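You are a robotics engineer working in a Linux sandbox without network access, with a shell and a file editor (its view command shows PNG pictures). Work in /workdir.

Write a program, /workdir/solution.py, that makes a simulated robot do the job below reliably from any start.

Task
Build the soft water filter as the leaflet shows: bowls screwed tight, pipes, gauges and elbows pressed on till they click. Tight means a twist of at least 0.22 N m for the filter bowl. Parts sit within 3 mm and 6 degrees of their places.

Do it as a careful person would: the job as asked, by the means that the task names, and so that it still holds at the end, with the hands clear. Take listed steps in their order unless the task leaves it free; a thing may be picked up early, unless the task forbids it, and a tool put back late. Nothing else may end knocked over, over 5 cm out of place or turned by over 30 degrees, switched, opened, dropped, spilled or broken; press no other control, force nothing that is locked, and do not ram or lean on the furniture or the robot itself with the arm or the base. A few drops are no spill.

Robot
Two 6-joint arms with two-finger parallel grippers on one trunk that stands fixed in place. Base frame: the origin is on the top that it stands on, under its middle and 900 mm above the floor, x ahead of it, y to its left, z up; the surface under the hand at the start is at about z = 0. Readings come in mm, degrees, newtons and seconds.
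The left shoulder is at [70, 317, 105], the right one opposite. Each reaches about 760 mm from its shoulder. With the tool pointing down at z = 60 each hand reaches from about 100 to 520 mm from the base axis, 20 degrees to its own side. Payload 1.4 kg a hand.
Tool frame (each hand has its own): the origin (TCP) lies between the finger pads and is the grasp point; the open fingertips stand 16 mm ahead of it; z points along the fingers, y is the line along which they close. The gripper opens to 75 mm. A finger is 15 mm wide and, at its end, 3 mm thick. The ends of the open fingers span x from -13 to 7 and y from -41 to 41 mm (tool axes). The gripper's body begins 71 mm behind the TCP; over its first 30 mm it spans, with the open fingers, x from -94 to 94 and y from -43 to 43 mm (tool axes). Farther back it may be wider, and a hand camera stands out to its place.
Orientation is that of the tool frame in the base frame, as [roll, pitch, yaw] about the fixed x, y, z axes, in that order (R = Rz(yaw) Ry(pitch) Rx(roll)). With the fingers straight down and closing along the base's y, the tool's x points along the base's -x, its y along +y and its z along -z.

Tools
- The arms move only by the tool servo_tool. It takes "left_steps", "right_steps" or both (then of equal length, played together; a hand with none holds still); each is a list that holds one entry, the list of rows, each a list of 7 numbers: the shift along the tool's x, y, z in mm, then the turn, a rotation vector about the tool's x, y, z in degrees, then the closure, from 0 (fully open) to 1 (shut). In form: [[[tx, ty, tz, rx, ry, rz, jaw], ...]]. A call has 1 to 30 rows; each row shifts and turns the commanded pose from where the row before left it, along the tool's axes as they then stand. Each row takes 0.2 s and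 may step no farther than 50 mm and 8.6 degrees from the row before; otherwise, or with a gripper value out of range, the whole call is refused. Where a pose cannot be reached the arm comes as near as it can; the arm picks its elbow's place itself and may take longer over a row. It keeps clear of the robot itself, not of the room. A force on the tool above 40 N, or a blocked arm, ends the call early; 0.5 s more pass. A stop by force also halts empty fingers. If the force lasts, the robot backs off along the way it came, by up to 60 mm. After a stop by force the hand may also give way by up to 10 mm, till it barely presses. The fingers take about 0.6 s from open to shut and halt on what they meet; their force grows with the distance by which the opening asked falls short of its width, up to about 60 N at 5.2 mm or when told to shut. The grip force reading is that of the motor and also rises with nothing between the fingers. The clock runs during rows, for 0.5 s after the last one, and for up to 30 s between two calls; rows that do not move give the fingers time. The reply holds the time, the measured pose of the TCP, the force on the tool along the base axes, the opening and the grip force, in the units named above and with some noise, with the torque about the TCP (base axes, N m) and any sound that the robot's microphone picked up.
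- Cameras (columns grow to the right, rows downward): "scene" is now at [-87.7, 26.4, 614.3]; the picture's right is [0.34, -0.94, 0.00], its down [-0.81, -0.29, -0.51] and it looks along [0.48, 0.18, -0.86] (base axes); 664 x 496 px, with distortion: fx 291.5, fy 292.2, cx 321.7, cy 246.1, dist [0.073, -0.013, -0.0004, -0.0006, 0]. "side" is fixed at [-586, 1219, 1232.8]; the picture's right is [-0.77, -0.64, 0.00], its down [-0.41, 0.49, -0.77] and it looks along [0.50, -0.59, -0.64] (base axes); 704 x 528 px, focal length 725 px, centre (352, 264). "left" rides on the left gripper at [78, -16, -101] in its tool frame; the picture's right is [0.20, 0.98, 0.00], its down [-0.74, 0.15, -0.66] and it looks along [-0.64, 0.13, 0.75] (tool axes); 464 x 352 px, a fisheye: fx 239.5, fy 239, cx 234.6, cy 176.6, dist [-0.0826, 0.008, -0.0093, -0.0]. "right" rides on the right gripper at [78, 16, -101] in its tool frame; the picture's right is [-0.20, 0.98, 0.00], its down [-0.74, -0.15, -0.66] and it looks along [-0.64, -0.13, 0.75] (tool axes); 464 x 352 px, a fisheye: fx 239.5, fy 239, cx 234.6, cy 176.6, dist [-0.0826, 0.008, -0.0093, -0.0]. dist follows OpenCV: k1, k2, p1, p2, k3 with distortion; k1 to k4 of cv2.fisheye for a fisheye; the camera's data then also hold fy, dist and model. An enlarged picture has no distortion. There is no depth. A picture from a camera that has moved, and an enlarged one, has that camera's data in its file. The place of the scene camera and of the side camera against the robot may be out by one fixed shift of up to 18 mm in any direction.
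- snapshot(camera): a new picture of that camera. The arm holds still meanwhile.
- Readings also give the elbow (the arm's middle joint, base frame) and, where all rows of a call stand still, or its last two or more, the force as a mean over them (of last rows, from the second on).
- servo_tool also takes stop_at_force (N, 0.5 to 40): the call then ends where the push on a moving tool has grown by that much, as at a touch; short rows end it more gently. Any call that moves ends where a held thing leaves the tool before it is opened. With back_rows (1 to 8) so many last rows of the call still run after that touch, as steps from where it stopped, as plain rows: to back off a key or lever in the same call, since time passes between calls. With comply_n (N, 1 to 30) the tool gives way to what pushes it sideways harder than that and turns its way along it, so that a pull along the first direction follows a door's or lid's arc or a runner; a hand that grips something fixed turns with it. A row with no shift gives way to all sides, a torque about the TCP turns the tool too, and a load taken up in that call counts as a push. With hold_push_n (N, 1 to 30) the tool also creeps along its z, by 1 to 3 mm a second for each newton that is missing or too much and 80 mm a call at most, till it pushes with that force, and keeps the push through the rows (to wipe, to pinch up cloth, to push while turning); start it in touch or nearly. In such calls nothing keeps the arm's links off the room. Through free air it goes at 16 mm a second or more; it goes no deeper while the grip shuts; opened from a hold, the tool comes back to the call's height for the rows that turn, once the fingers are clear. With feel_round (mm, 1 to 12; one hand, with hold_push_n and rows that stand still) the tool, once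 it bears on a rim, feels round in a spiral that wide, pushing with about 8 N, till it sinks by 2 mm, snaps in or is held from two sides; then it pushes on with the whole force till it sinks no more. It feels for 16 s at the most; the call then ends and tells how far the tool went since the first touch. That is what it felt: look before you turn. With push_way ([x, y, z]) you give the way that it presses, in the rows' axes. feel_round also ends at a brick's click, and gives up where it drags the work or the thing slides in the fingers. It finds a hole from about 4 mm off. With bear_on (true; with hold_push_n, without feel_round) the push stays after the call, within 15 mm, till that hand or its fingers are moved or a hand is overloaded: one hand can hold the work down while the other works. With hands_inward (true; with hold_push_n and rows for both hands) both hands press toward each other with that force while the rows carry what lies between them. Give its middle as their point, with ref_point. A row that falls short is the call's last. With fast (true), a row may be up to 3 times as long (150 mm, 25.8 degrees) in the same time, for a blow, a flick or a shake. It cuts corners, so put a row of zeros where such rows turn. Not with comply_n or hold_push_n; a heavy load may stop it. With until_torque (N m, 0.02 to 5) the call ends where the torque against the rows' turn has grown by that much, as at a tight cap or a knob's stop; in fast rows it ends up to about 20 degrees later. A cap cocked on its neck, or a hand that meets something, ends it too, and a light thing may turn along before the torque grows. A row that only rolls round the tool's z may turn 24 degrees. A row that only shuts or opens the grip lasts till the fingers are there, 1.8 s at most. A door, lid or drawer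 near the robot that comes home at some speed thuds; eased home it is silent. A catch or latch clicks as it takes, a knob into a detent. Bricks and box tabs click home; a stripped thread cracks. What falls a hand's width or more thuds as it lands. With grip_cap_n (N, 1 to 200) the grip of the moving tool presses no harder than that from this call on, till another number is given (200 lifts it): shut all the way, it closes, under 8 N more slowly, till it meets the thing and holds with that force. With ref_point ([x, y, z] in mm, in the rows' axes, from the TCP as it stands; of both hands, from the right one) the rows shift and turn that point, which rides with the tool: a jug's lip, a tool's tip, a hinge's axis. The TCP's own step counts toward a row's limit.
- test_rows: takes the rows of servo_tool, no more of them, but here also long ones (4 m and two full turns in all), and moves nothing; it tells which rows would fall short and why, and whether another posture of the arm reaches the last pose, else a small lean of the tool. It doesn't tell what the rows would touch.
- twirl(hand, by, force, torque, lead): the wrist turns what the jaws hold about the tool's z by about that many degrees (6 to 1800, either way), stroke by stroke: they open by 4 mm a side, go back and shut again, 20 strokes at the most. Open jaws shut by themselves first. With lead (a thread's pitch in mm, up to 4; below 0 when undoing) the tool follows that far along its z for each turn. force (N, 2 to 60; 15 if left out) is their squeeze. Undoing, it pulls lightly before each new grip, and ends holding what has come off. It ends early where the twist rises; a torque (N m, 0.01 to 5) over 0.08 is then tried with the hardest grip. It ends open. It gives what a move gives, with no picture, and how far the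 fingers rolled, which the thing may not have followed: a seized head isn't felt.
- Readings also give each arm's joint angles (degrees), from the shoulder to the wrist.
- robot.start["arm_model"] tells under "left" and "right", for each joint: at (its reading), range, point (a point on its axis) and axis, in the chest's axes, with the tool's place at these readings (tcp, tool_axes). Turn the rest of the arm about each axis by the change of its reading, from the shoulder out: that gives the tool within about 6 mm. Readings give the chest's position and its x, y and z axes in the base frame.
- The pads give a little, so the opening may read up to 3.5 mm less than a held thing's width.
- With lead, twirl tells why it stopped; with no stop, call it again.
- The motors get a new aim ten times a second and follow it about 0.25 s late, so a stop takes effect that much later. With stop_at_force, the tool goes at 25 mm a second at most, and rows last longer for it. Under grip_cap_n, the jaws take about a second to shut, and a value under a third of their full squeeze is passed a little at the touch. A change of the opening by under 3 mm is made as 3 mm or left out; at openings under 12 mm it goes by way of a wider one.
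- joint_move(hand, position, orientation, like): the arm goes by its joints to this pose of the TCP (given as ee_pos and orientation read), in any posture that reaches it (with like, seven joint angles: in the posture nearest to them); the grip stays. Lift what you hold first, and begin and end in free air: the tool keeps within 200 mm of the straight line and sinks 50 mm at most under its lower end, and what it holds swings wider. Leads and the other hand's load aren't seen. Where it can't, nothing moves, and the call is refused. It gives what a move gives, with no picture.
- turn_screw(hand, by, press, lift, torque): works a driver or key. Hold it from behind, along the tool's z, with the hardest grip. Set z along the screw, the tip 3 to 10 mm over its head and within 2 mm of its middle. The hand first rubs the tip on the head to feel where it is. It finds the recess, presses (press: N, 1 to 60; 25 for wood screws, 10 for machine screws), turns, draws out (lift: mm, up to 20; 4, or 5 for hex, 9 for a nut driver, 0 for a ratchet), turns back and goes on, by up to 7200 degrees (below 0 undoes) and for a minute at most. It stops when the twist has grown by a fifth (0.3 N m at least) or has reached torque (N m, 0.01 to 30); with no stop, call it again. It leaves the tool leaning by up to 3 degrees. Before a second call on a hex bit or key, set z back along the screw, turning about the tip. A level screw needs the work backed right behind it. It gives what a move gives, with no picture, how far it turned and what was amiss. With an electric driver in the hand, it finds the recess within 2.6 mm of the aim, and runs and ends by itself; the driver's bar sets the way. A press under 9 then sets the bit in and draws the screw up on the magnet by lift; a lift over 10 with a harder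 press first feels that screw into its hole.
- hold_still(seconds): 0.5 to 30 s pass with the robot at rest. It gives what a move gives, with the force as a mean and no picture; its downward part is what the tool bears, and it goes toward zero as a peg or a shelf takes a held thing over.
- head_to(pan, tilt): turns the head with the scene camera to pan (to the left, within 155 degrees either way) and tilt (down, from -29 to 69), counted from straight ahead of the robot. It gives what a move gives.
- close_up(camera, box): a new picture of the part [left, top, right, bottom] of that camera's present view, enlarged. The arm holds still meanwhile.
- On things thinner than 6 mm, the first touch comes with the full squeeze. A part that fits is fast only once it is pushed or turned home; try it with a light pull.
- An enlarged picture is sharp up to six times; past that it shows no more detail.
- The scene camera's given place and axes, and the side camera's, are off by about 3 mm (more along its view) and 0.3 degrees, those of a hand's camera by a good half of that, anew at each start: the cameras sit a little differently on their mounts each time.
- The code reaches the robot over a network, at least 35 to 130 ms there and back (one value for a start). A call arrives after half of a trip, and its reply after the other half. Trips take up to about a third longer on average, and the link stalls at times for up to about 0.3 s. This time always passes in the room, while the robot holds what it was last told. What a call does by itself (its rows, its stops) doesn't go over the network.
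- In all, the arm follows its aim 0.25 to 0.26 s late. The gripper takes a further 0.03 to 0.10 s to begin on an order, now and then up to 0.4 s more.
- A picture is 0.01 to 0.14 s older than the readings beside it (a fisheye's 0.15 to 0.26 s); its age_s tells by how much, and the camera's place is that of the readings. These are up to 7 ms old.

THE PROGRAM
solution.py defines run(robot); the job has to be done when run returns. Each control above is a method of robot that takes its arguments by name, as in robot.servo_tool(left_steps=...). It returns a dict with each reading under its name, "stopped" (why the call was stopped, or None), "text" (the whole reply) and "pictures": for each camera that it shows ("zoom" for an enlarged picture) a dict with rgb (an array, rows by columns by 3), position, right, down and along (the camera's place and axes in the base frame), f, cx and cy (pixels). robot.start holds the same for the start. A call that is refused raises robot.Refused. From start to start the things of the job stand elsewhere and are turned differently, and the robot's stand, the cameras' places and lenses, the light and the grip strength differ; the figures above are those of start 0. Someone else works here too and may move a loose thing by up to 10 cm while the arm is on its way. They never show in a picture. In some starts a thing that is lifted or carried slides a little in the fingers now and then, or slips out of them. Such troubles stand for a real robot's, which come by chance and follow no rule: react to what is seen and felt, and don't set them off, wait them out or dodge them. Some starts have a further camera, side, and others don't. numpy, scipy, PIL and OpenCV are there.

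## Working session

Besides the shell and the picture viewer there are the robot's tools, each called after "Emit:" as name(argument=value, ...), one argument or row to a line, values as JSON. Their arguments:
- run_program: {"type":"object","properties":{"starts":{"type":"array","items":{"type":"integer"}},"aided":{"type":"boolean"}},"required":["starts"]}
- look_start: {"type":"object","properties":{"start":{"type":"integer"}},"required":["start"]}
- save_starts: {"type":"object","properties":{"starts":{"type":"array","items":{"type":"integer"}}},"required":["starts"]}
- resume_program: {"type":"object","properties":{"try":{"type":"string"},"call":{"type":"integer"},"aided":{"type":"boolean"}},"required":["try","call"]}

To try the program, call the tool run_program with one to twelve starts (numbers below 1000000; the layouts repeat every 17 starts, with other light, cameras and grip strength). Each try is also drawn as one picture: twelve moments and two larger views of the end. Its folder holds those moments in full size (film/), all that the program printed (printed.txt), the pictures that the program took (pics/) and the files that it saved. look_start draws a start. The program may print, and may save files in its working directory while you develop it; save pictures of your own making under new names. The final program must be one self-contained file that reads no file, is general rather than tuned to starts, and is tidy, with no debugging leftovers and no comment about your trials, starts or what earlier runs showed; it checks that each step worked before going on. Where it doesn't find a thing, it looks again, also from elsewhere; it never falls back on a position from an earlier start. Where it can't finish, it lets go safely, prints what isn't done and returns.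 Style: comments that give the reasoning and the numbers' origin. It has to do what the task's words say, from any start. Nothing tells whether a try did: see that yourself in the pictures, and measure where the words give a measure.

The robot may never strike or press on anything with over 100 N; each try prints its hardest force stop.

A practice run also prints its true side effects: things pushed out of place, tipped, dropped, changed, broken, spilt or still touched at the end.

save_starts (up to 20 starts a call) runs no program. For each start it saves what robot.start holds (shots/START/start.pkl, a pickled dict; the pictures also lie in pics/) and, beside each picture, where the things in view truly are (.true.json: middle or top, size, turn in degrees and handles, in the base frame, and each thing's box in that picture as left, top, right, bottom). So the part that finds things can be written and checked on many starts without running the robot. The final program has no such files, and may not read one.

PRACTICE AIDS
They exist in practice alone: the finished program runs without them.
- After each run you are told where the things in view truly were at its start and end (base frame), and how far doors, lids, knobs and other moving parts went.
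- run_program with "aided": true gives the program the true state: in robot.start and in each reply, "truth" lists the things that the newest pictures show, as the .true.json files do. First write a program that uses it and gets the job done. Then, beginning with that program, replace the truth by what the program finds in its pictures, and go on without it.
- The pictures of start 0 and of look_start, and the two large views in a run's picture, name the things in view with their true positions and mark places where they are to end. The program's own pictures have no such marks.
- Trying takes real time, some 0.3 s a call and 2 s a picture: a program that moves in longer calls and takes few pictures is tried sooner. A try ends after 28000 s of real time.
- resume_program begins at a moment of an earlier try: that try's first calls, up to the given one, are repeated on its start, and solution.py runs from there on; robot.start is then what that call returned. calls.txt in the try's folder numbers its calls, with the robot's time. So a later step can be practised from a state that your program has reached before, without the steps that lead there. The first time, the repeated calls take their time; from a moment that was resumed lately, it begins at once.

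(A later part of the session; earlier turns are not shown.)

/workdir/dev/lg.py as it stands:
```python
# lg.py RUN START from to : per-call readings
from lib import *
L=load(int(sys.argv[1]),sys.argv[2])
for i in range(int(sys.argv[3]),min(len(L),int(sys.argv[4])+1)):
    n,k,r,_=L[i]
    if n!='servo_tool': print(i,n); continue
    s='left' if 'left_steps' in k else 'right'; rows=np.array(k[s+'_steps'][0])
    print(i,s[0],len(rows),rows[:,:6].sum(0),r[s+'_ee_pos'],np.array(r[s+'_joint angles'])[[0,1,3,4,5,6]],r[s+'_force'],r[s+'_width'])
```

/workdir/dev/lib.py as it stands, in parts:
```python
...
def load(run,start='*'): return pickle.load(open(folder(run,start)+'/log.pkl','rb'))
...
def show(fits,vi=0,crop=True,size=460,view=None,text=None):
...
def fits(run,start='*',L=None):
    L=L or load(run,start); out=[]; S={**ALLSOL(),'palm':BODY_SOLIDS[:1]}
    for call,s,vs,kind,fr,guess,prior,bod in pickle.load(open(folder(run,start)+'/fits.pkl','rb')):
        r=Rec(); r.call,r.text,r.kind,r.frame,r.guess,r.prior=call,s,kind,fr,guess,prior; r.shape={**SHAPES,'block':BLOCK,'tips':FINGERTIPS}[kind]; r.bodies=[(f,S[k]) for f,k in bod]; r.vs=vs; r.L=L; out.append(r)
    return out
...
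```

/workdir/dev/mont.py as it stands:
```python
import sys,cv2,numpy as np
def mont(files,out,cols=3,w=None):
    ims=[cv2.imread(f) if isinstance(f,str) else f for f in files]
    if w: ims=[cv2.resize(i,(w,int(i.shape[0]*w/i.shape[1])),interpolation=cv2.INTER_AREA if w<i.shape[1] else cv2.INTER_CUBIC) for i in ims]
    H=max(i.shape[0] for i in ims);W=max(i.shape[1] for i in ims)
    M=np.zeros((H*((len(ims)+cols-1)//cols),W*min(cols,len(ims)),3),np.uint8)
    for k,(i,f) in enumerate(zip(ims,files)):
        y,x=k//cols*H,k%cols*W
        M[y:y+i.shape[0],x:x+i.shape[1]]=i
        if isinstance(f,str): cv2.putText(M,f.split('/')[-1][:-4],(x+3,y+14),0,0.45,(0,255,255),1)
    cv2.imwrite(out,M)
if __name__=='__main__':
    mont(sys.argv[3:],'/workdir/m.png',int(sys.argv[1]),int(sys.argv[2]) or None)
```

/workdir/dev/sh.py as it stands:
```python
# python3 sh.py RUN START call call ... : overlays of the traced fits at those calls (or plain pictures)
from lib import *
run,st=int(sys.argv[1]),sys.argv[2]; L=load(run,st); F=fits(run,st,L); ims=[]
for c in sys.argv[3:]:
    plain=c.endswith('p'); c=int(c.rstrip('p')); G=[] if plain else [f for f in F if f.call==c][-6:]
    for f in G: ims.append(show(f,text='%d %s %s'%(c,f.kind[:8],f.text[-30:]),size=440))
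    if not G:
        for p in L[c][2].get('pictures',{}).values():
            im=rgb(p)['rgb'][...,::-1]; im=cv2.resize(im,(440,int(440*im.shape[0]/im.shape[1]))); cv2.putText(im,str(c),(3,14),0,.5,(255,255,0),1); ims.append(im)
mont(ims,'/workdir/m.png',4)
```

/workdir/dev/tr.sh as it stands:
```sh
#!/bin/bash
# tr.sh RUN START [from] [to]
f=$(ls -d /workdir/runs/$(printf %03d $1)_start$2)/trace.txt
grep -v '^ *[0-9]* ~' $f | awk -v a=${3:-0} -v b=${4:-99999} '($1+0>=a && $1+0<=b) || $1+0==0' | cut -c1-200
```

```bash
cd /workdir && dev/tr.sh 26 36 60 110 | head -40; echo; dev/tr.sh 26 39 55 80 | head -30; echo; dev/tr.sh 26 47 | grep -B14 -A12 'left the tool' | grep -v '  !' | cut -c1-170 | head -100
```

```text
  63    gripped 3.6 17.6
  64    held ring [ 0.9  1.   0.9 -2.   1.2  0.9] [  1.3 -26.2  13.5] s0.97 c0.71 v0.76 q0.77 n94
  67    held ring [ 0.1  0.  -0.  -0.3 -0.1  0.2] [  1.3 -26.2  13.6] s0.98 c0.94 v0.76 q0.94 n95
  68    block left [-0.1  1.3 -0.7  0.3  0.   0.2] s0.96 c0.89 v0.40 q0.71 n187
  68    offset [-0.5 -1.9 21.6]
  73    held ring [ 0.1  0.   0.  -0.  -0.1  0.1] [  1.2 -26.3  13.6] s0.98 c0.79 v0.76 q0.84 n95
  74    block left [ 0.1 -0.9  0.1  0.1  0.  -0.1] s0.91 c0.87 v0.41 q0.68 n179
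  74    offset [-0.8  0.6 -0. ]
  76    held ring [ 0.1  0.1 -0.1 -0.  -0.1  0.1] [  1.1 -26.3  13.7] s0.99 c0.86 v0.76 q0.89 n96
  77    block left [ 0.1 -0.2  0.   0.1 -0.  -0.1] s0.94 c0.87 v0.41 q0.70 n183
  77    offset [-0.4  0.7  0.5]
  80    hooked [ 0.9 -0.4  1. ] [ 0.6 -0.8]
  81    drawn [0.2 1.7 0.8]
  84    block left [-0.1  1.2  0.5  0.1 -0.1  0.2] s0.92 c0.87 v0.40 q0.66 n175
  85    askew? [ 2.  -0.9 20.2] 29.4 s1.00 c0.91 v0.67 q0.93 n86 0.28
  85    review [ 2.  -0.9 20.2] 29.4 3.2 s1.00 c0.91 v0.67 q0.93 n86
  88    block left [-0.2 -1.2 -0.7 -0.   0.1 -0.1] s0.95 c0.89 v0.50 q0.87 n258
  89    station 0 [-0.3 -0.  -1.8] [-1.6, -0.5, -1.0]
  91    station 1 [-0.1 -0.3  0.2] [-1.4, 0.1, -0.4]
  92    station 2 [-0.8 -0.9 -1.3] [0.1, -0.3, 0.7]
  93    station 3 [-1.3  0.1 -0.1] [-2.3, 0.5, 0.2]
  94    station 4 [ 0.7  0.5 -1.3] [-0.9, -1.1, -1.0]
  95    station 5 [ 0.4 -1.6 -1. ] [1.5, -0.1, -0.1]
  98    station 6 [ 0.1 -0.   0.5] [-0.7, -0.1, -0.1]
  99    station 7 [-0.5 -0.2  2.5] [-0.1, -0.9, 2.4]
 100    station 8 [-0.4 -1.7 -0.4] [0.1, -0.9, -0.7]
 101    block left [0.1 0.8 0.1 0.1 0.  0.1] s0.93 c0.87 v0.43 q0.72 n193
 102    askew? [0.7 2.3 9.3] 18.5 s0.97 c0.92 v0.71 q0.91 n88 0.49
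 102    review [0.7 2.3 9.3] 18.5 0.36 s0.97 c0.92 v0.71 q0.91 n88
 105    block left [-0.7  0.8  0.1 -0.1 -0.   0.2] s0.94 c0.82 v0.50 q0.82 n256
 106    station 0 [0.5 0.4 0.8] [-1.5, 0.4, -0.5]
 108    station 1 [ 0.  -0.2  1.1] [-1.1, 0.1, 0.1]
 109    station 2 [2.  2.7 1. ] [0.8, 0.1, 0.3]
 110    station 3 [ 0.1 -0.3 -0.5] [0.9, -1.0, 1.0]

  55    inspect ring [-0.9 -3.   5.9 -1.1 -0.3 -0. ] [ 326.3 -156.9   28.3] s0.96 c0.88 v0.89 q0.88 n109
  57    inspect ring [-0.5 -0.1  0.5 -0.2  0.2 -0. ] [ 326.4 -155.1   23. ] s0.99 c0.88 v0.88 q0.90 n111
  60    gripped 3.5 14.7
  61    held ring [ 2.3 -2.3  1.6 -6.4 -0.6  2.6] [  2.1 -26.3  15.2] s0.98 c0.90 v0.77 q0.91 n97
  64    held ring [ 0.4  0.4 -0.9  0.6  0.1  0. ] [  1.9 -26.4  16.3] s1.00 c0.99 v0.77 q1.00 n99
  65    block left [-0.2  1.  -1.2  0.2  0.1  0. ] s0.99 c0.94 v0.39 q0.73 n209
  65    offset [ 1.7 -1.7 20.1]
  68    held ring [ 0.2  0.2 -0.3  0.3  0.  -0. ] [  1.8 -26.4  16.7] s1.00 c0.96 v0.77 q0.97 n99
  69    block left [-0.1  0.3  0.2  0.1  0.   0.1] s0.93 c0.90 v0.39 q0.69 n197
  69    offset [ 0.7 -0.2 -0.3]
  70    hooked [ 0.7 -1.9  0.8] [ 0.6 -0.8]
  71    drawn [-0.4 -0.1 -0.3]
  74    block left [ 0.1 -0.4  0.1  0.1 -0.  -0. ] s0.96 c0.95 v0.40 q0.74 n206
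  75    review [-0.9  0.4  0.1] 0.81 -0.00 s0.97 c0.92 v0.48 q0.87 n59
  76    checkpoint carbon sealing ring 76
  76  SEAT carbon sealing ring right [ 327.5 -239.1   22.4] pitch 38 yaw 30.0 60.0 cost 1.1 1.6 2.7
  80    block right [-4.3  1.5 -2.3 -0.2 -0.1  0.1] s0.68 c0.77 v0.50 q0.57 n123
  80    block right [-3.9  2.2 -2.6 -0.2 -0.2  0.2] s0.67 c0.76 v0.50 q0.56 n121
  80    block right [-4.7  1.9 -3.2  0.6  0.6 -0.1] s0.48 c0.70 v0.50 q0.38 n87
  80    block right [-5.9  5.  -6.9  0.6 -0.1 -0.3] s0.54 c0.73 v0.51 q0.43 n99
  80  # carbon sealing ring: the block is not where it was

 255    entered 22 16.5 [-0.2, 0.3, 0.5]
 256    lowered 0 [-0.6  0.5  0.3] [0.3, 0.0, 2.0]
 259    block left [ 0.1  0.2  0.1 -0.   0.   0.1] s0.95 c0.94 v0.39 q0.71 n184
 260    review [-0.3  0.4  0.5] 0.53 -0.00 s0.98 c1.00 v0.68 q0.98 n64
 261    checkpoint resin bowl 261
 261  SEAT resin bowl left [400.1 479.4  12.4] pitch 30 yaw 0.93 -29.0 cost 0.52 0.59 0.15
 264    block left [0. 0. 0. 0. 0. 0.] s0.00 c0.00 v0.00 q0.00 n0
 265    other? [-0.1  2.  -0.9  0.4  0.4  0. ] s0.78 c0.83 v1.00 q0.69 n115 0.78
 265    inspect bowl [-0.1  2.  -0.8  0.4  0.4  0. ] [400.  481.4  11.5] s0.78 c0.83 v1.00 q0.69 n115
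 267    other? [ 0.9 -1.2 -0.7  0.   0.2  0. ] s0.82 c0.78 v1.00 q0.69 n121 0.84
 267    inspect bowl [ 0.9 -1.2 -0.6  0.   0.2 -0. ] [401.4 479.9  11.4] s0.84 c0.77 v1.00 q0.70 n123
 271    gripped 54.2 55.8
 272    slid? bowl [ 0.2  0.6  0.6  0.7 -1.1 -0.6] s0.79 c0.78 v0.86 q0.67 n100 0.73
 272    held bowl [ 0.3  0.6  0.5  0.6 -0.9 -0.1] [37.9  0.2 75.4] s0.73 c0.79 v0.85 q0.62 n91
 274  # resin bowl: the left arm was stopped: stopped in row 8 (left hand): the held thing left the tool; the commanded pose is now the measured one
 281    found bowl [400.6 465.7  10.8] 0.76
 281  SEAT resin bowl left [400.6 465.7  10.8] pitch 15 yaw -269.0 -44.0 cost 0.01 2.2 0.44
 284    block left [0. 0. 0. 0. 0. 0.] s0.00 c0.00 v0.00 q0.00 n0
 285    other? [0.5 0.3 0.2 0.4 0.1 0. ] s0.80 c0.80 v0.79 q0.69 n92 0.78
 285    inspect bowl [0.5 0.3 0.2 0.4 0.1 0. ] [401.1 466.   11. ] s0.78 c0.80 v0.79 q0.67 n90
 287    other? [ 0.1  0.1  0.4  0.1  0.1 -0. ] s0.80 c0.76 v0.76 q0.67 n89 0.79
 287    inspect bowl [ 0.1  0.1  0.4  0.1  0.1 -0. ] [401.1 465.9  11.2] s0.79 c0.76 v0.76 q0.66 n88
 291    gripped 54.2 55.9
 292    slid? bowl [-0.8 -0.5 -0.2 -0.1  0.5 -0.6] s0.51 c0.79 v0.86 q0.44 n64 0.50
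 292    held bowl [-0.8 -0.5 -0.1 -0.1  0.6 -0. ] [22.3  0.7 82.6] s0.50 c0.79 v0.86 q0.43 n63
 296    slid? bowl [-1.2  0.3  0.2 -0.1  0.7  0.6] s0.78 c0.79 v0.85 q0.67 n97 0.77
 296    held bowl [-1.1  0.3  0.2 -0.1  0.7  0. ] [23.2  0.2 82.1] s0.77 c0.79 v0.85 q0.65 n95
--
 464    twist 29 0.35 0.06 -0.37 53.9
 465    twist 28 0.44 0.06 -0.25 53.9
 468    block left [-0.6 -1.1  0.5 -0.   0.1  0. ] s0.97 c0.85 v0.73 q0.87 n388
 469    review [ 0.6 -0.4  0.1] 0.49 0.02 s0.79 c0.75 v1.00 q0.65 n114
 470    checkpoint carbon bowl 470
 470  SEAT carbon bowl left [401.8 395.1  11.9] pitch 38 yaw 1.0 -29.0 cost 1.1 0.06 0.17
 473    block left [0. 0. 0. 0. 0. 0.] s0.00 c0.00 v0.00 q0.00 n0
 474    other? [ 0.2  1.2 -0.3  0.1 -0.1  0. ] s0.87 c0.86 v1.00 q0.79 n128 0.87
 474    inspect bowl [ 0.2  1.2 -0.3  0.1 -0.1  0. ] [402.  396.3  11.6] s0.87 c0.86 v1.00 q0.79 n128
 476    other? [ 0.2  0.4 -0.4 -0.   0.1  0. ] s0.85 c0.82 v1.00 q0.74 n125 0.84
 476    inspect bowl [ 0.2  0.4 -0.4 -0.   0.1  0. ] [402.2 396.6  11.4] s0.84 c0.82 v1.00 q0.73 n123
 480    gripped 54.2 56.1
 481    slid? bowl [ 1.   0.5 -0.3  0.9 -1.5 -0.5] s0.71 c0.78 v0.88 q0.60 n92 0.80
 481    held bowl [ 0.2  0.2 -0.   0.2 -0.1 -0. ] [49.3  0.2 70.1] s0.80 c0.77 v0.82 q0.67 n97
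 483  # carbon bowl: the left arm was stopped: stopped in row 8 (left hand): the held thing left the tool; the commanded pose is now the measured one
 490    found bowl [398.3 396.8  11.9] 0.82
 490  SEAT carbon bowl left [398.3 396.8  11.9] pitch 30 yaw 1.0 -29.0 cost 0.52 0.48 0.17
 493    block left [ 0.2  0.2  0.2 -0.  -0.1  0.1] s1.00 c0.91 v0.03 q0.06 n17
 494    other? [ 0.7  0.  -0.1  0.2  0.1  0. ] s0.81 c0.87 v1.00 q0.74 n119 0.81
 494    inspect bowl [ 0.7  0.  -0.1  0.2  0.1 -0. ] [399.  396.8  11.8] s0.81 c0.87 v1.00 q0.74 n119
 500    other? [-0.1  0.9  0.2  0.   0.3  0. ] s0.82 c0.84 v1.00 q0.73 n121 0.83
 500    inspect bowl [-0.1  0.9  0.2  0.   0.3  0. ] [398.9 397.7  12. ] s0.83 c0.84 v1.00 q0.74 n122
 506    gripped 54.2 56.2
 507    slid? bowl [ 0.5  0.6 -0.1  0.7 -0.5 -0.6] s0.70 c0.82 v0.86 q0.61 n88 0.74
 507    held bowl [ 0.5  0.6 -0.1  0.5 -0.4 -0.1] [38.6  0.6 76.6] s0.74 c0.81 v0.80 q0.64 n87
 510    slid? bowl [ 0.2  0.4 -0.   0.4 -0.4 -0.5] s0.70 c0.86 v0.86 q0.63 n89 0.69
 510    held bowl [ 0.2  0.4 -0.   0.4 -0.2 -0. ] [38.6  1.1 76.6] s0.69 c0.86 v0.86 q0.62 n87
--
 678    twist 25 0.35 0.07 -0.29 52.5
 679    twist 24 0.41 0.07 -0.39 52.5
 682    block left [-0.1 -0.5  0.6 -0.  -0.   0.1] s0.94 c0.89 v0.53 q0.87 n274
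 683    review [ 0.7 -0.4 -0. ] 0.38 0.01 s0.74 c0.73 v1.00 q0.60 n107
 684    checkpoint sediment bowl 684
 684  SEAT sediment bowl left [399.3 565.   12.2] pitch 45 yaw 46.0 -14.0 cost 1.7 1.3 0.16
 687    block left [0. 0. 0. 0. 0. 0.] s0.00 c0.00 v0.00 q0.00 n0
 688    other? [-1.   1.9 -0.9 -0.3  0.   0. ] s0.84 c0.75 v0.98 q0.70 n121 0.85
 688    inspect bowl [-1.   1.9 -0.9 -0.3  0.   0. ] [398.3 566.9  11.3] s0.85 c0.75 v0.98 q0.71 n123
 690    other? [ 0.  -0.2 -0.3  0.2 -0.1  0. ] s0.76 c0.69 v1.00 q0.60 n112 0.84
 690    inspect bowl [ 0.  -0.2 -0.3 -0.  -0.  -0. ] [398.7 566.8  11.7] s0.84 c0.71 v1.00 q0.66 n123
 693    gripped 52.5 55.9
 694    slid? bowl [ 1.6  2.6 -3.7 -0.1  0.7 -0.3] s0.69 c0.90 v0.80 q0.64 n82 0.59
 694    held bowl [ 1.6  2.6 -3.7 -0.1  0.7 -0.3] [55.9  0.2 68.8] s0.69 c0.90 v0.80 q0.64 n82
 696  # sediment bowl: the left arm was stopped: stopped in row 7 (left hand): the held thing left the tool; the commanded pose is now the measured one
 703    found bowl [396.7 563.   11.8] 0.51
 703  SEAT sediment bowl left [396.7 563.   11.8] pitch 45 yaw 46.1 -14.0 cost 1.7 1.3 0.16
 706    block left [0. 0. 0. 0. 0. 0.] s0.00 c0.00 v0.00 q0.00 n0
 707    other? [-0.7  2.4 -0.6  0.7  0.5  0. ] s0.74 c0.74 v1.00 q0.61 n109 0.75
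 707    inspect bowl [-0.7  2.4 -0.6  0.7  0.5  0. ] [395.9 565.4  11.2] s0.75 c0.74 v1.00 q0.61 n110
 713    other? [ 0.2  0.2  0.2  0.6 -0.3  0. ] s0.79 c0.68 v1.00 q0.61 n116 0.84
 713    inspect bowl [ 0.1 -0.1  0.3 -0.  -0.  -0. ] [396.6 565.1  11.9] s0.84 c0.70 v1.00 q0.67 n124
 719    gripped 52.5 56.2
 720    slid? bowl [ 1.6  2.3 -4.  -0.1  1.1 -0.6] s0.68 c0.90 v0.80 q0.64 n80 0.61
 720    held bowl [ 1.1  1.8 -2.7  0.3 -0.4 -0. ] [55.3  0.5 67.9] s0.61 c0.83 v0.81 q0.53 n72
 723    slid? bowl [ 0.1  0.3 -2.4  0.3 -1.7 -0.5] s0.65 c0.79 v0.84 q0.55 n80 0.83
 723    held bowl [-1.8  0.1 -1.7  0.2  0.5 -0.1] [57.7  0.1 67.9] s0.83 c0.79 v0.83 q0.70 n101
```

```bash
cd /workdir && dev/tr.sh 26 37 | sed -n '/checkpoint inlet elbow/,/checkpoint outlet elbow/p' | cut -c1-170 | head -70; echo; dev/tr.sh 26 41 | sed -n '/checkpoint first link/,$p' | cut -c1-170 | head -30
```

```text
 966    checkpoint inlet elbow 966
 966  SEAT inlet elbow left [244.5 558.3  15.6] pitch 38 yaw 88.4 89.9 cost 1.1 1.5 4.7
 970    block left [0. 0. 0. 0. 0. 0.] s0.00 c0.00 v0.00 q0.00 n0
 971    inspect inlet elbow [ 1.4 -3.5  0.8  0.4  0.1  1.8] [245.8 554.9  16.3] s0.96 c0.73 v1.00 q0.77 n107
 973    inspect inlet elbow [ 1.2 -0.4  0.   0.1  0.2 -0.2] [246.8 554.2  15.9] s0.98 c0.68 v1.00 q0.76 n104
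 976    gripped 16.9 58.4
 977    held inlet elbow [-0.3  0.9  1.2 -0.4  0.2 -0. ] [12.9  0.2 26.3] s1.00 c0.52 v0.53 q0.67 n47
 980    held inlet elbow [ 0.1 -0.3  0.  -0.1 -0.3  0. ] [13.1  0.  26.1] s1.00 c0.64 v0.53 q0.75 n47
 981    block left [-0.1  0.1 -0.2  0.  -0.  -0. ] s1.00 c0.76 v0.07 q0.11 n36
 981    offset [ 0.5 -1.6 19.2]
 983    slid? inlet elbow [-0.6  7.  -1.3  2.1  0.4 -0.2] s0.61 c0.09 v0.47 q0.21 n27 0.39
 983    held inlet elbow [-0.6  7.  -1.3  2.1  0.4 -0.2] [ 8.5  0.6 31.4] s0.61 c0.09 v0.47 q0.21 n27
 984    block left [ 0.1  0.6  0.4  0.  -0.   0. ] s1.00 c0.38 v0.07 q0.08 n37
 984    offset [ 0.1  6.4 -1.7]
 989    slid? inlet elbow [-0.2  4.3 -0.8 -5.8 -0.  -0. ] s0.53 c0.10 v0.53 q0.20 n25 0.56
 989    held inlet elbow [ 0.1 -0.4  0.1  0.1 -0.2  0.2] [ 8.7  0.5 31.1] s0.56 c0.10 v0.53 q0.21 n28
 990    block left [ 0.2 -0.  -0.2 -0.   0.  -0.1] s1.00 c0.38 v0.08 q0.09 n44
 990    offset [ 0.7 -1.1 -0.1]
 992    slid? inlet elbow [-0.1  1.2 -0.3 -0.  -0.1  0.2] s0.55 c0.09 v0.52 q0.20 n27 0.53
 992    held inlet elbow [-0.1  0.9 -0.2 -0.1  0.   0.1] [ 8.1  0.6 31.8] s0.53 c0.09 v0.52 q0.19 n26
 993    block left [-0.1  0.7  0.3  0.1 -0.   0.1] s1.00 c0.47 v0.08 q0.11 n45
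 993    offset [ 0.7 -0.  -0.5]
 994    entered 13.6 11.9 [0.6, -2.1, 7.8]
 996    slid? inlet elbow [ 2.   0.5 -5.3 -1.  -2.9  2.4] s0.57 c0.11 v0.64 q0.21 n34 0.49
 996    held inlet elbow [ 0.4 -0.9  0.1  0.1 -0.5  0.3] [ 8.7  0.2 31.2] s0.49 c0.09 v0.52 q0.18 n24
 996  # inlet elbow: the inlet elbow does not show in the fingers
1000    held inlet elbow [ 0.5 -5.6  1.1  0.5 -0.  -0.2] [11.9  0.1 27.6] s1.00 c0.66 v0.56 q0.76 n53
1001    block left [-0.1 -0.2 -0.5 -0.   0.1 -0.1] s1.00 c0.85 v0.07 q0.13 n39
1001    offset [ 1.6 -6.4 20.1]
1004    slid? inlet elbow [-0.4  4.  -0.8 -0.4  0.3 -0.1] s0.56 c0.10 v0.53 q0.21 n28 0.53
1004    held inlet elbow [ 0.  -0.3  0.2 -0.1  0.  -0.1] [12.1  0.1 27.3] s0.53 c0.11 v0.56 q0.20 n28
1005    block left [ 0.1  0.2  0.4  0.   0.  -0.1] s1.00 c0.48 v0.08 q0.11 n44
1005    offset [ 0.5 -1.4 -0.1]
1010    slid? inlet elbow [-0.5  7.7  0.8 -5.8  0.4 -0.6] s0.53 c0.04 v0.51 q0.18 n24 0.56
1010    held inlet elbow [-0.   0.2 -0.  -0.2 -0.1 -0.1] [11.9  0.1 27.4] s0.56 c0.10 v0.55 q0.20 n29
1011    block left [ 0.4  0.7 -0.2  0.  -0.1  0.1] s1.00 c0.38 v0.08 q0.09 n41
1011    offset [ 0.5 -0.6 -0. ]
1012    entered 13.6 13.2 [1.0, -1.9, 8.2]
1014    slid? inlet elbow [-0.2  2.3 -0.5 -0.   0.   0. ] s0.59 c0.11 v0.54 q0.22 n30 0.53
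1014    held inlet elbow [-0.   0.7 -0.1 -0.  -0.1  0.1] [11.4  0.2 27.9] s0.53 c0.10 v0.54 q0.20 n27
1015    block left [-0.5  0.3 -0.1  0.   0.   0.1] s1.00 c0.44 v0.08 q0.09 n41
1015    offset [ 0.8  0.7 -0.3]
1017    slid? inlet elbow [ 0.1 -0.2 -0.   0.2 -0.1  0.1] s0.52 c0.12 v0.55 q0.20 n27 0.54
1017    held inlet elbow [ 0.1 -0.4  0.  -0.  -0.   0.1] [11.7  0.1 27.7] s0.54 c0.12 v0.55 q0.21 n28
1018    block left [ 0.  -0.8 -0.3 -0.1  0.1 -0.2] s1.00 c0.48 v0.08 q0.10 n42
1018    offset [ 0.5 -0.3  0.4]
1019    entered 13.6 13.7 [0.2, -2.2, 9.1]
1022    slid? inlet elbow [-0.2  3.5 -0.8  0.1 -0.   0.3] s0.52 c0.10 v0.53 q0.19 n26 0.59
1022    held inlet elbow [-0.   1.4 -0.3  0.  -0.1  0.1] [10.7  0.2 28.8] s0.59 c0.09 v0.54 q0.22 n30
1023    block left [ 0.5  0.3  0.3  0.  -0.1 -0. ] s1.00 c0.40 v0.08 q0.09 n41
1023    offset [ 0.7  1.1 -0.5]
1028    slid? inlet elbow [-0.2  2.3 -0.5  0.2 -0.2  0.6] s0.50 c0.10 v0.53 q0.19 n25 0.50
1028    held inlet elbow [-0.1  1.6 -0.3 -0.  -0.3  0.3] [ 9.6  0.3 30. ] s0.50 c0.10 v0.53 q0.18 n25
1029    block left [-0.6  0.3 -0.1  0.   0.1  0.1] s1.00 c0.53 v0.08 q0.11 n43
1029    offset [ 1.1  0.7 -0.3]
1031    slid? inlet elbow [-0.3  2.  -0.5  0.2  0.2 -0. ] s0.48 c0.09 v0.53 q0.17 n24 0.48
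1031    held inlet elbow [-0.6  1.1 -0.2  0.1  0.3 -0.2] [ 8.9  0.9 30.8] s0.48 c0.09 v0.53 q0.17 n24
1031  # inlet elbow: the inlet elbow does not show in the fingers
1035    held inlet elbow [ 0.2 -3.7  0.7  0.1  0.4 -0.1] [12.2  0.1 27.2] s0.98 c0.62 v0.57 q0.72 n53
1036    block left [ 0.  -0.2 -0.2 -0.   0.  -0.1] s1.00 c0.77 v0.07 q0.12 n40
1036    offset [ 0.8 -4.9 18.4]
1038    slid? inlet elbow [-0.1  2.3 -0.4 -0.  -0.4  0.8] s0.46 c0.09 v0.55 q0.17 n24 0.48
1038    held inlet elbow [ 0.   0.5 -0.  -0.2  0.  -0.4] [11.8  0.1 27.5] s0.48 c0.09 v0.55 q0.17 n25
1038  # inlet elbow: the inlet elbow does not show in the fingers
1042    held inlet elbow [-1.1 -1.1  0.6  0.1  0.4  0.1] [13.1  0.1 25.8] s0.98 c0.64 v0.56 q0.74 n52
1043    block left [0. 0. 0. 0. 0. 0.] s0.00 c0.00 v0.00 q0.00 n0
1047  SEAT inlet elbow left [301.4 512.6  15.7] pitch 15 yaw 44.6 89.9 cost 0.01 0.07 1.9
1050    block left [0. 0. 0. 0. 0. 0.] s0.00 c0.00 v0.00 q0.00 n0
1051    inspect inlet elbow [-0.2 -1.1  0.6  0.1 -0.2 -0.4] [301.1 511.5  16.2] s0.99 c0.96 v1.00 q0.96 n124
1053    inspect inlet elbow [ 0.5 -0.5  0.2  0.3 -0.1 -0.1] [301.4 510.8  16.1] s0.99 c0.90 v1.00 q0.92 n122

 973    checkpoint first link pipe 973
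 973  SEAT first link pipe left [224.6 404.4  18.8] pitch 22 yaw -1.2 -1.2 cost 0.16 0.18 3.0
 976    block left [ 0.4  0.3 -0.  -0.1 -0.1  0.1] s0.98 c0.37 v0.43 q0.48 n186
 977    inspect link pipe [-0.8 -0.2  0.5  0.1 -0.   0.2] [223.8 404.2  19.3] s0.98 c0.09 v1.00 q0.36 n175
 977  # first link pipe: the link pipe is not where it was
 983    found link pipe [224.6 404.7  18.8] 0.81
 983  SEAT first link pipe left [224.6 404.7  18.8] pitch 22 yaw -1.3 -1.2 cost 0.16 0.18 3.1
 986    block left [ 0.6  0.4  0.2 -0.  -0.1  0.1] s0.98 c0.37 v0.43 q0.48 n186
 987    inspect link pipe [-0.9 -0.5  0.5 -0.   0.   0.1] [223.7 404.2  19.3] s0.98 c0.09 v1.00 q0.36 n176
 987  # first link pipe: the link pipe is not where it was
 993    found link pipe [224.6 404.7  18.8] 0.81
 993  SEAT first link pipe left [224.6 404.7  18.8] pitch 22 yaw -1.2 -1.2 cost 0.16 0.18 3.1
 996    block left [ 0.4  0.1  0.  -0.  -0.1  0.1] s0.98 c0.37 v0.43 q0.47 n185
 997    inspect link pipe [-0.8 -0.5  0.6  0.   0.   0.1] [223.8 404.2  19.5] s0.98 c0.09 v1.00 q0.36 n176
 997  # first link pipe: the link pipe is not where it was
1003    found link pipe [224.6 404.7  18.8] 0.81
1003  SEAT first link pipe left [224.6 404.7  18.8] pitch 22 yaw -1.3 -1.2 cost 0.16 0.18 3.1
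1006    block left [ 0.3  0.2 -0.  -0.  -0.1  0.1] s0.99 c0.39 v0.43 q0.49 n187
1007    inspect link pipe [-1.  -0.5  0.8  0.1 -0.   0.1] [223.6 404.2  19.6] s0.98 c0.09 v1.00 q0.35 n174
1007  # first link pipe: the link pipe is not where it was
1010  # Not done: first link pipe, second link pipe, inlet gauge, outlet gauge, inlet elbow, outlet elbow
```

```bash
cd /workdir/dev && python3 - <<'EOF'
from lib import *
ims=[]
for run,st,cs in ((26,37,[977,980,983,984,989]),(26,41,[976,977]),(26,39,[80]),(26,36,[85,102]),(26,47,[694,292])):
    L=load(run,st); F=fits(run,st,L)
    for c in cs:
        G=[f for f in F if f.call==c]
        f=G[0] if G[0].kind=='block' else G[-1]
        ims.append(show(f,text='%d/%d %s %s'%(st,c,f.kind[:8],f.text[-30:]),size=440))
mont(ims,'/workdir/m.png',4)
EOF
```

```text
(no output)
```

View /workdir/m.png

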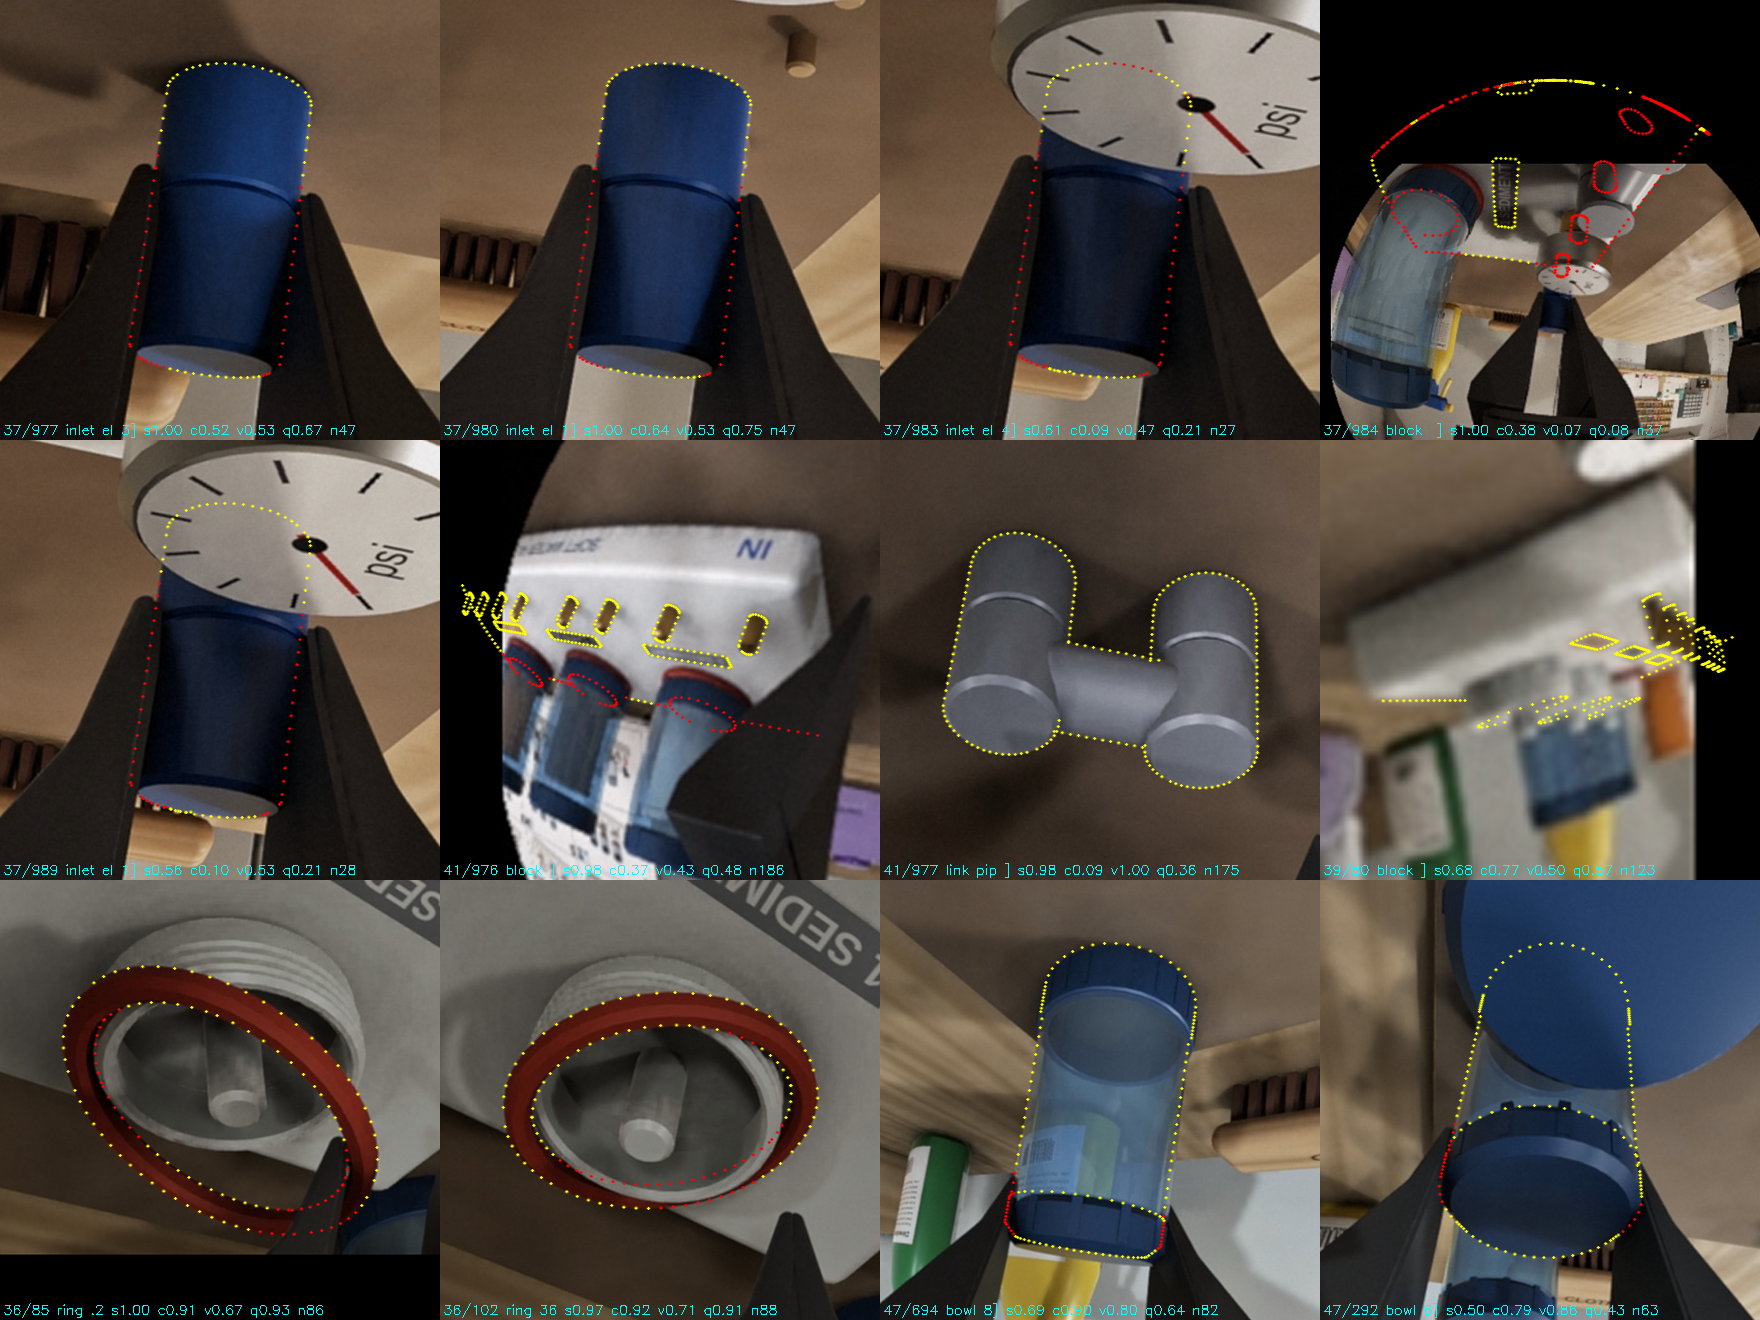

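```bash
cd /workdir/dev && python3 lg.py 26 36 76 86; for s in 34 35 36 37 38 39 40 41 47 50; do echo == $s; ./tr.sh 26 $s | sed -n '1,/checkpoint resin cartridge/p' | grep 'SEAT\|hooked\|drawn\|review' | cut -c1-110; done; python3 sh.py 26 36 76p 77p 84p 85p 88p 101p 102p 114p
```

```text
76 close_up
77 snapshot
78 l 4 [ 7.1 -4.2 11.7 -0.3  0.2  0.2] [345.6, 300.5, 71.8] [  9.8   3.5 113.8  54.1 115.9  36.1] [1.0, 0.1, 0.4] 3.6
79 l 3 [-3.8 -1.1 -3.3  0.2 -0.3 -0.3] [346.1, 300.4, 72.0] [  9.8   3.8 113.5  54.4 116.   36.1] [-1.7, 0.4, 0.6] 3.6
80 l 3 [3.6 0.1 2.1 0.1 0.1 0.1] [346.1, 300.2, 72.0] [ 10.    3.8 113.5  54.4 116.1  36.1] [-0.2, 0.5, 2.7] 3.6
81 l 4 [-0.1  5.  -0.8  0.6 -0.1 -0.2] [345.1, 302.3, 71.5] [  9.6   2.9 114.6  53.3 116.1  35.8] [1.5, -0.7, 0.5] 3.6
82 l 4 [0. 0. 0. 0. 0. 0.] [342.1, 306.7, 73.1] [  9.4   2.7 114.6  54.1 117.   35.4] [0.3, -0.1, 1.6] 16.4
83 l 4 [-12.    9.3 -20.5  -0.9  -1.1  -0.1] [346.9, 302.6, 88.5] [  9.4   2.3 111.2  57.  115.8  35.4] [0.9, 0.6, -1.3] 16.6
84 snapshot
85 close_up
86 l 11 [ -3.2 -62.9  -2.4  15.8   7.2   3. ] [376.1, 245.0, 90.9] [ 11.1   7.5 103.5  56.5 100.7  33.4] [0.4, 0.1, 0.5] 16.4
== 34
  50  SEAT sediment sealing ring left [ 302.6 -142.8   14.1] pitch 22 yaw -30.0 31.1 cost 0.16 1.6 2.9
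  76    hooked [ 0.8 -1.4  0.2] [ 0.6 -0.8]
  77    drawn [0.4 0.4 0.7]
  81    review [-1.1  1.3  0. ] 0.68 -0.00 s0.98 c0.93 v0.45 q0.85 n57
  82  SEAT carbon sealing ring right [ 304.4 -227.9   14.1] pitch 30 yaw 30.0 61.1 cost 0.52 1.6 2.7
 120    hooked [-1.4  1.1  3.1] [-0.8  0.7]
 121    drawn [ 1.1 -0.1  2.7]
 125    review [ 0.9  0.4 -0.5] 0.53 -0.00 s1.00 c0.97 v0.38 q0.74 n48
 126  SEAT resin sealing ring right [ 404.5 -225.9   14.1] pitch 38 yaw 15.0 -268.9 cost 1.1 1.6 2.9
 155    hooked [1.2 0.1 1.5] [1.  0.3]
 156    drawn [-0.6  1.5  2.1]
 160    review [-0.7 -0.1 -0.3] 0.27 -0.00 s0.85 c0.92 v0.48 q0.78 n53
== 35
  51  SEAT sediment sealing ring left [ 332.5 -145.1   21.2] pitch 22 yaw -30.0 29.9 cost 0.16 1.6 2.9
  78    hooked [ 0.5 -1.5  0.1] [ 0.6 -0.8]
  79    drawn [-1.   0.6 -1. ]
  83    review [-0.7  1.4  0.1] 0.74 -0.00 s0.96 c0.91 v0.45 q0.81 n55
  84  SEAT carbon sealing ring right [ 332.3 -230.2   21.2] pitch 30 yaw 15.0 59.9 cost 0.52 1.6 3.2
 110    hooked [-0.4  0.8  0.6] [-0.7  0.7]
 111    drawn [ 1.9 -0.8  0.7]
 115    review [-0.2  1.3 14.9] 24.1 3.7 s0.99 c0.96 v0.61 q0.96 n77
 132    review [ 1.  -0.6 -0.7] 0.46 0.01 s0.81 c0.71 v0.45 q0.57 n46
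 133  SEAT resin sealing ring right [ 432.6 -230.4   21.2] pitch 38 yaw 15.0 89.9 cost 1.1 1.6 2.9
 165    hooked [1.2 0.7 1.7] [1.  0.3]
 166    drawn [-0.   1.6  2.3]
 170    review [ 0.1 -0.3 -0.3] 0.06 0.00 s0.77 c0.84 v0.48 q0.65 n47
 173    review [ 0.2  0.1 -0.8] 0.37 -0.00 s0.83 c0.84 v0.38 q0.56 n40
== 36
  50  SEAT sediment sealing ring left [ 334.1 -135.    22.7] pitch 22 yaw -45.0 29.6 cost 0.16 1.6 2.9
  80    hooked [ 0.9 -0.4  1. ] [ 0.6 -0.8]
  81    drawn [0.2 1.7 0.8]
  85    review [ 2.  -0.9 20.2] 29.4 3.2 s1.00 c0.91 v0.67 q0.93 n86
 102    review [0.7 2.3 9.3] 18.5 0.36 s0.97 c0.92 v0.71 q0.91 n88
 118    review [ 0.4  1.1 -0.4] 0.73 -0.00 s1.00 c0.90 v0.34 q0.64 n44
 119  SEAT carbon sealing ring right [ 333.4 -220.3   22.7] pitch 38 yaw 30.0 59.6 cost 1.1 1.6 2.7
 128  SEAT carbon sealing ring right [ 333.4 -220.3   22.7] pitch 38 yaw 30.0 59.6 cost 1.1 1.6 2.7
 136  SEAT carbon sealing ring right [ 333.4 -220.3   22.7] pitch 38 yaw 30.0 59.6 cost 1.1 1.6 2.7
 144  SEAT carbon sealing ring right [ 333.4 -220.3   22.7] pitch 38 yaw 30.0 59.6 cost 1.1 1.6 2.7
== 37
  51  SEAT sediment sealing ring left [ 335.4 -151.9   22.7] pitch 22 yaw -45.0 29.9 cost 0.16 1.6 2.9
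  74    hooked [ 1.4 -0.9  0.8] [ 0.6 -0.8]
  75    drawn [ 0.1  1.2 -0.1]
  79    review [-0.3  1.1 -0.1] 0.72 -0.00 s0.92 c0.96 v0.41 q0.75 n49
  80  SEAT carbon sealing ring right [ 335.4 -237.    22.7] pitch 38 yaw 15.0 59.9 cost 1.1 1.6 2.7
 116    hooked [0.2 0.7 1.7] [-0.7  0.7]
 117    drawn [ 2.  -0.6  1.6]
 121    review [ 1.2 -0.  -0.4] 0.10 0.00 s0.89 c0.96 v0.49 q0.85 n56
 122  SEAT resin sealing ring right [ 435.7 -237.2   22.7] pitch 38 yaw 15.0 89.9 cost 1.1 1.6 2.9
 161    hooked [-0.2  0.1  0.9] [1.  0.2]
 162    drawn [-0.5  0.4  1.3]
 167    review [-0.7 -0.1  0. ] 0.17 -0.00 s0.89 c0.95 v0.49 q0.84 n56
== 38
  50  SEAT sediment sealing ring left [ 337.8 -139.1   24.5] pitch 22 yaw -30.0 29.9 cost 0.16 1.6 2.9
  84    hooked [ 1.5 -0.7  0.6] [ 0.6 -0.8]
  85    drawn [-0.2  1.5 -0.3]
  89    review [-0.6  1.1 -0.1] 0.67 -0.00 s0.95 c0.91 v0.43 q0.76 n52
  90  SEAT carbon sealing ring right [ 337.7 -224.    24.5] pitch 30 yaw 15.0 59.9 cost 0.52 1.6 3.1
 111    hooked [-0.   0.8  3.5] [-0.7  0.7]
 112    drawn [1.7 0.4 0.6]
 116    review [ 1.2 -0.5 -0.4] 0.73 -0.00 s0.92 c0.92 v0.41 q0.72 n49
 117  SEAT resin sealing ring right [ 437.9 -224.2   24.5] pitch 38 yaw 15.0 89.9 cost 1.1 1.6 2.9
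 146    hooked [1.9 1.3 2.4] [1.  0.2]
 147    drawn [1.8 2.  3.3]
 151    review [1.3 1.  8.5] 17.1 -0.35 s0.92 c0.98 v0.59 q0.91 n70
 171    review [-0.2 -0.8 -0.3] 0.72 0.00 s0.96 c0.95 v0.40 q0.74 n49
== 39
  50  SEAT sediment sealing ring left [ 327.3 -154.    22.4] pitch 22 yaw -45.0 30.0 cost 0.16 1.6 2.8
  70    hooked [ 0.7 -1.9  0.8] [ 0.6 -0.8]
  71    drawn [-0.4 -0.1 -0.3]
  75    review [-0.9  0.4  0.1] 0.81 -0.00 s0.97 c0.92 v0.48 q0.87 n59
  76  SEAT carbon sealing ring right [ 327.5 -239.1   22.4] pitch 38 yaw 30.0 60.0 cost 1.1 1.6 2.7
  85  SEAT carbon sealing ring right [ 327.5 -239.1   22.4] pitch 38 yaw 30.0 60.0 cost 1.1 1.6 2.7
  93  SEAT carbon sealing ring right [ 327.5 -239.1   22.4] pitch 38 yaw 30.0 60.0 cost 1.1 1.6 2.7
 101  SEAT carbon sealing ring right [ 327.5 -239.1   22.4] pitch 38 yaw 30.0 60.0 cost 1.1 1.6 2.7
== 40
  45  SEAT sediment sealing ring left [ 327.5 -160.6   19.5] pitch 22 yaw -45.0 29.7 cost 0.16 1.6 2.9
  64    hooked [ 0.5 -1.6 -0.3] [ 0.6 -0.8]
  65    drawn [-0.1  0.5 -0.1]
  69    review [-0.1  1.1  0. ] 0.84 -0.00 s0.94 c0.92 v0.39 q0.69 n47
  70  SEAT carbon sealing ring right [ 327.2 -246.    19.5] pitch 38 yaw 15.0 59.7 cost 1.1 1.6 2.7
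 111    hooked [-0.6  1.   0.1] [-0.7  0.7]
 112    drawn [ 2.2 -0.6  0.5]
 116    review [1.2 1.7 8.3] 17.3 -2.0 s0.97 c1.00 v0.52 q0.97 n65
 134    review [-0.1 -1.1 -0.6] 0.36 -0.00 s0.97 c0.95 v0.48 q0.89 n59
 135  SEAT resin sealing ring right [ 427.3 -246.3   19.5] pitch 38 yaw 15.0 89.7 cost 1.1 1.6 2.9
 164    hooked [0.8 0.8 1. ] [1.  0.2]
 165    drawn [-0.4  0.6  0.6]
 170    review [-0.5  0.3 -0. ] 0.26 -0.00 s0.85 c0.93 v0.48 q0.79 n53
== 41
 114  SEAT sediment sealing ring left [ 302.9 -154.8   26.1] pitch 22 yaw -45.0 28.8 cost 0.16 1.6 2.8
 142    hooked [ 1.4 -0.7  0.3] [ 0.6 -0.8]
 143    drawn [1.4 0.6 0.9]
 147    review [-0.4 -0.2 -0.2] 0.67 -0.00 s0.93 c0.48 v0.53 q0.59 n63
 185  SEAT carbon sealing ring right [ 301.3 -239.6   26.1] pitch 30 yaw 15.0 58.8 cost 0.52 1.6 2.7
 210    hooked [-0.4  1.7  1.3] [-0.7  0.7]
 211    drawn [1.8 0.4 1.7]
 215    review [ 0.8 -0.7 -0.4] 0.58 -0.00 s0.93 c0.71 v0.45 q0.66 n53
 254  SEAT resin sealing ring right [ 401.6 -241.7   26.1] pitch 38 yaw 15.0 88.8 cost 1.1 1.6 2.9
 276    hooked [1.6 0.7 1.4] [1.  0.3]
 277    drawn [0.5 1.2 1.3]
 281    review [-0.1 -0.3 -0.3] 0.06 -0.00 s0.88 c0.75 v0.44 q0.63 n49
== 47
  45  SEAT sediment sealing ring left [ 307.6 -156.1   18.1] pitch 22 yaw -45.0 31.0 cost 0.16 1.6 2.9
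  70    hooked [ 1.  -1.8  0.1] [ 0.6 -0.8]
  71    drawn [ 0.   1.1 -0.1]
  75    review [-0.1  0.9  0.2] 0.76 -0.00 s0.94 c0.79 v0.39 q0.63 n47
  76  SEAT carbon sealing ring right [ 309.3 -241.2   18.1] pitch 30 yaw 15.0 61.0 cost 0.52 1.7 2.7
 100    hooked [1.  0.7 1.2] [-0.8  0.7]
 101    drawn [ 2.3 -0.1  2.1]
 105    review [0.9 0.9 7.5] 16.2 -1.00 s0.99 c0.96 v0.53 q0.96 n67
 124    review [-0.5 -0.8 -0.4] 0.59 0.00 s0.95 c0.88 v0.47 q0.82 n57
 125  SEAT resin sealing ring right [ 409.3 -239.4   18.1] pitch 38 yaw 15.0 -269.0 cost 1.1 1.6 2.9
 156    hooked [2.1 0.8 2.3] [1.  0.3]
 157    drawn [1.  0.9 1.1]
 161    review [1.3 0.2 8.5] 17.3 0.12 s0.94 c0.89 v0.63 q0.86 n76
 179    review [-0.5 -0.2 -0. ] 0.78 0.00 s1.00 c0.81 v0.43 q0.75 n55
== 50
  42  SEAT sediment sealing ring left [ 284.2 -156.    20.7] pitch 22 yaw -45.0 28.2 cost 0.16 1.6 2.8
  65    hooked [ 0.7 -0.8  0.4] [ 0.6 -0.8]
  66    drawn [ 0.4  0.7 -0.7]
  70    review [ 1.1 -0.8 18.1] 24.7 1.5 s1.00 c0.98 v0.65 q0.99 n83
  84    review [-0.3  1.   0.3] 0.73 -0.00 s0.88 c0.95 v0.45 q0.77 n51
  85  SEAT carbon sealing ring right [ 281.6 -241.    20.7] pitch 30 yaw 0.00 58.2 cost 0.52 1.7 2.7
 113    hooked [-0.   1.7  1.9] [-0.7  0.7]
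 114    drawn [2.2 0.5 1.3]
 118    review [ 1.4  0.1 -0.3] 0.39 -0.00 s0.96 c0.93 v0.43 q0.79 n53
 119  SEAT resin sealing ring right [ 381.7 -244.1   20.7] pitch 38 yaw 15.0 88.2 cost 1.1 1.6 2.9
 157    hooked [-0.1  0.6  1.9] [1.  0.2]
 158    drawn [-0.9  1.   2.4]
 162    review [-0.4 -0.5 -0.1] 0.15 -0.00 s0.93 c0.92 v0.48 q0.84 n57
```

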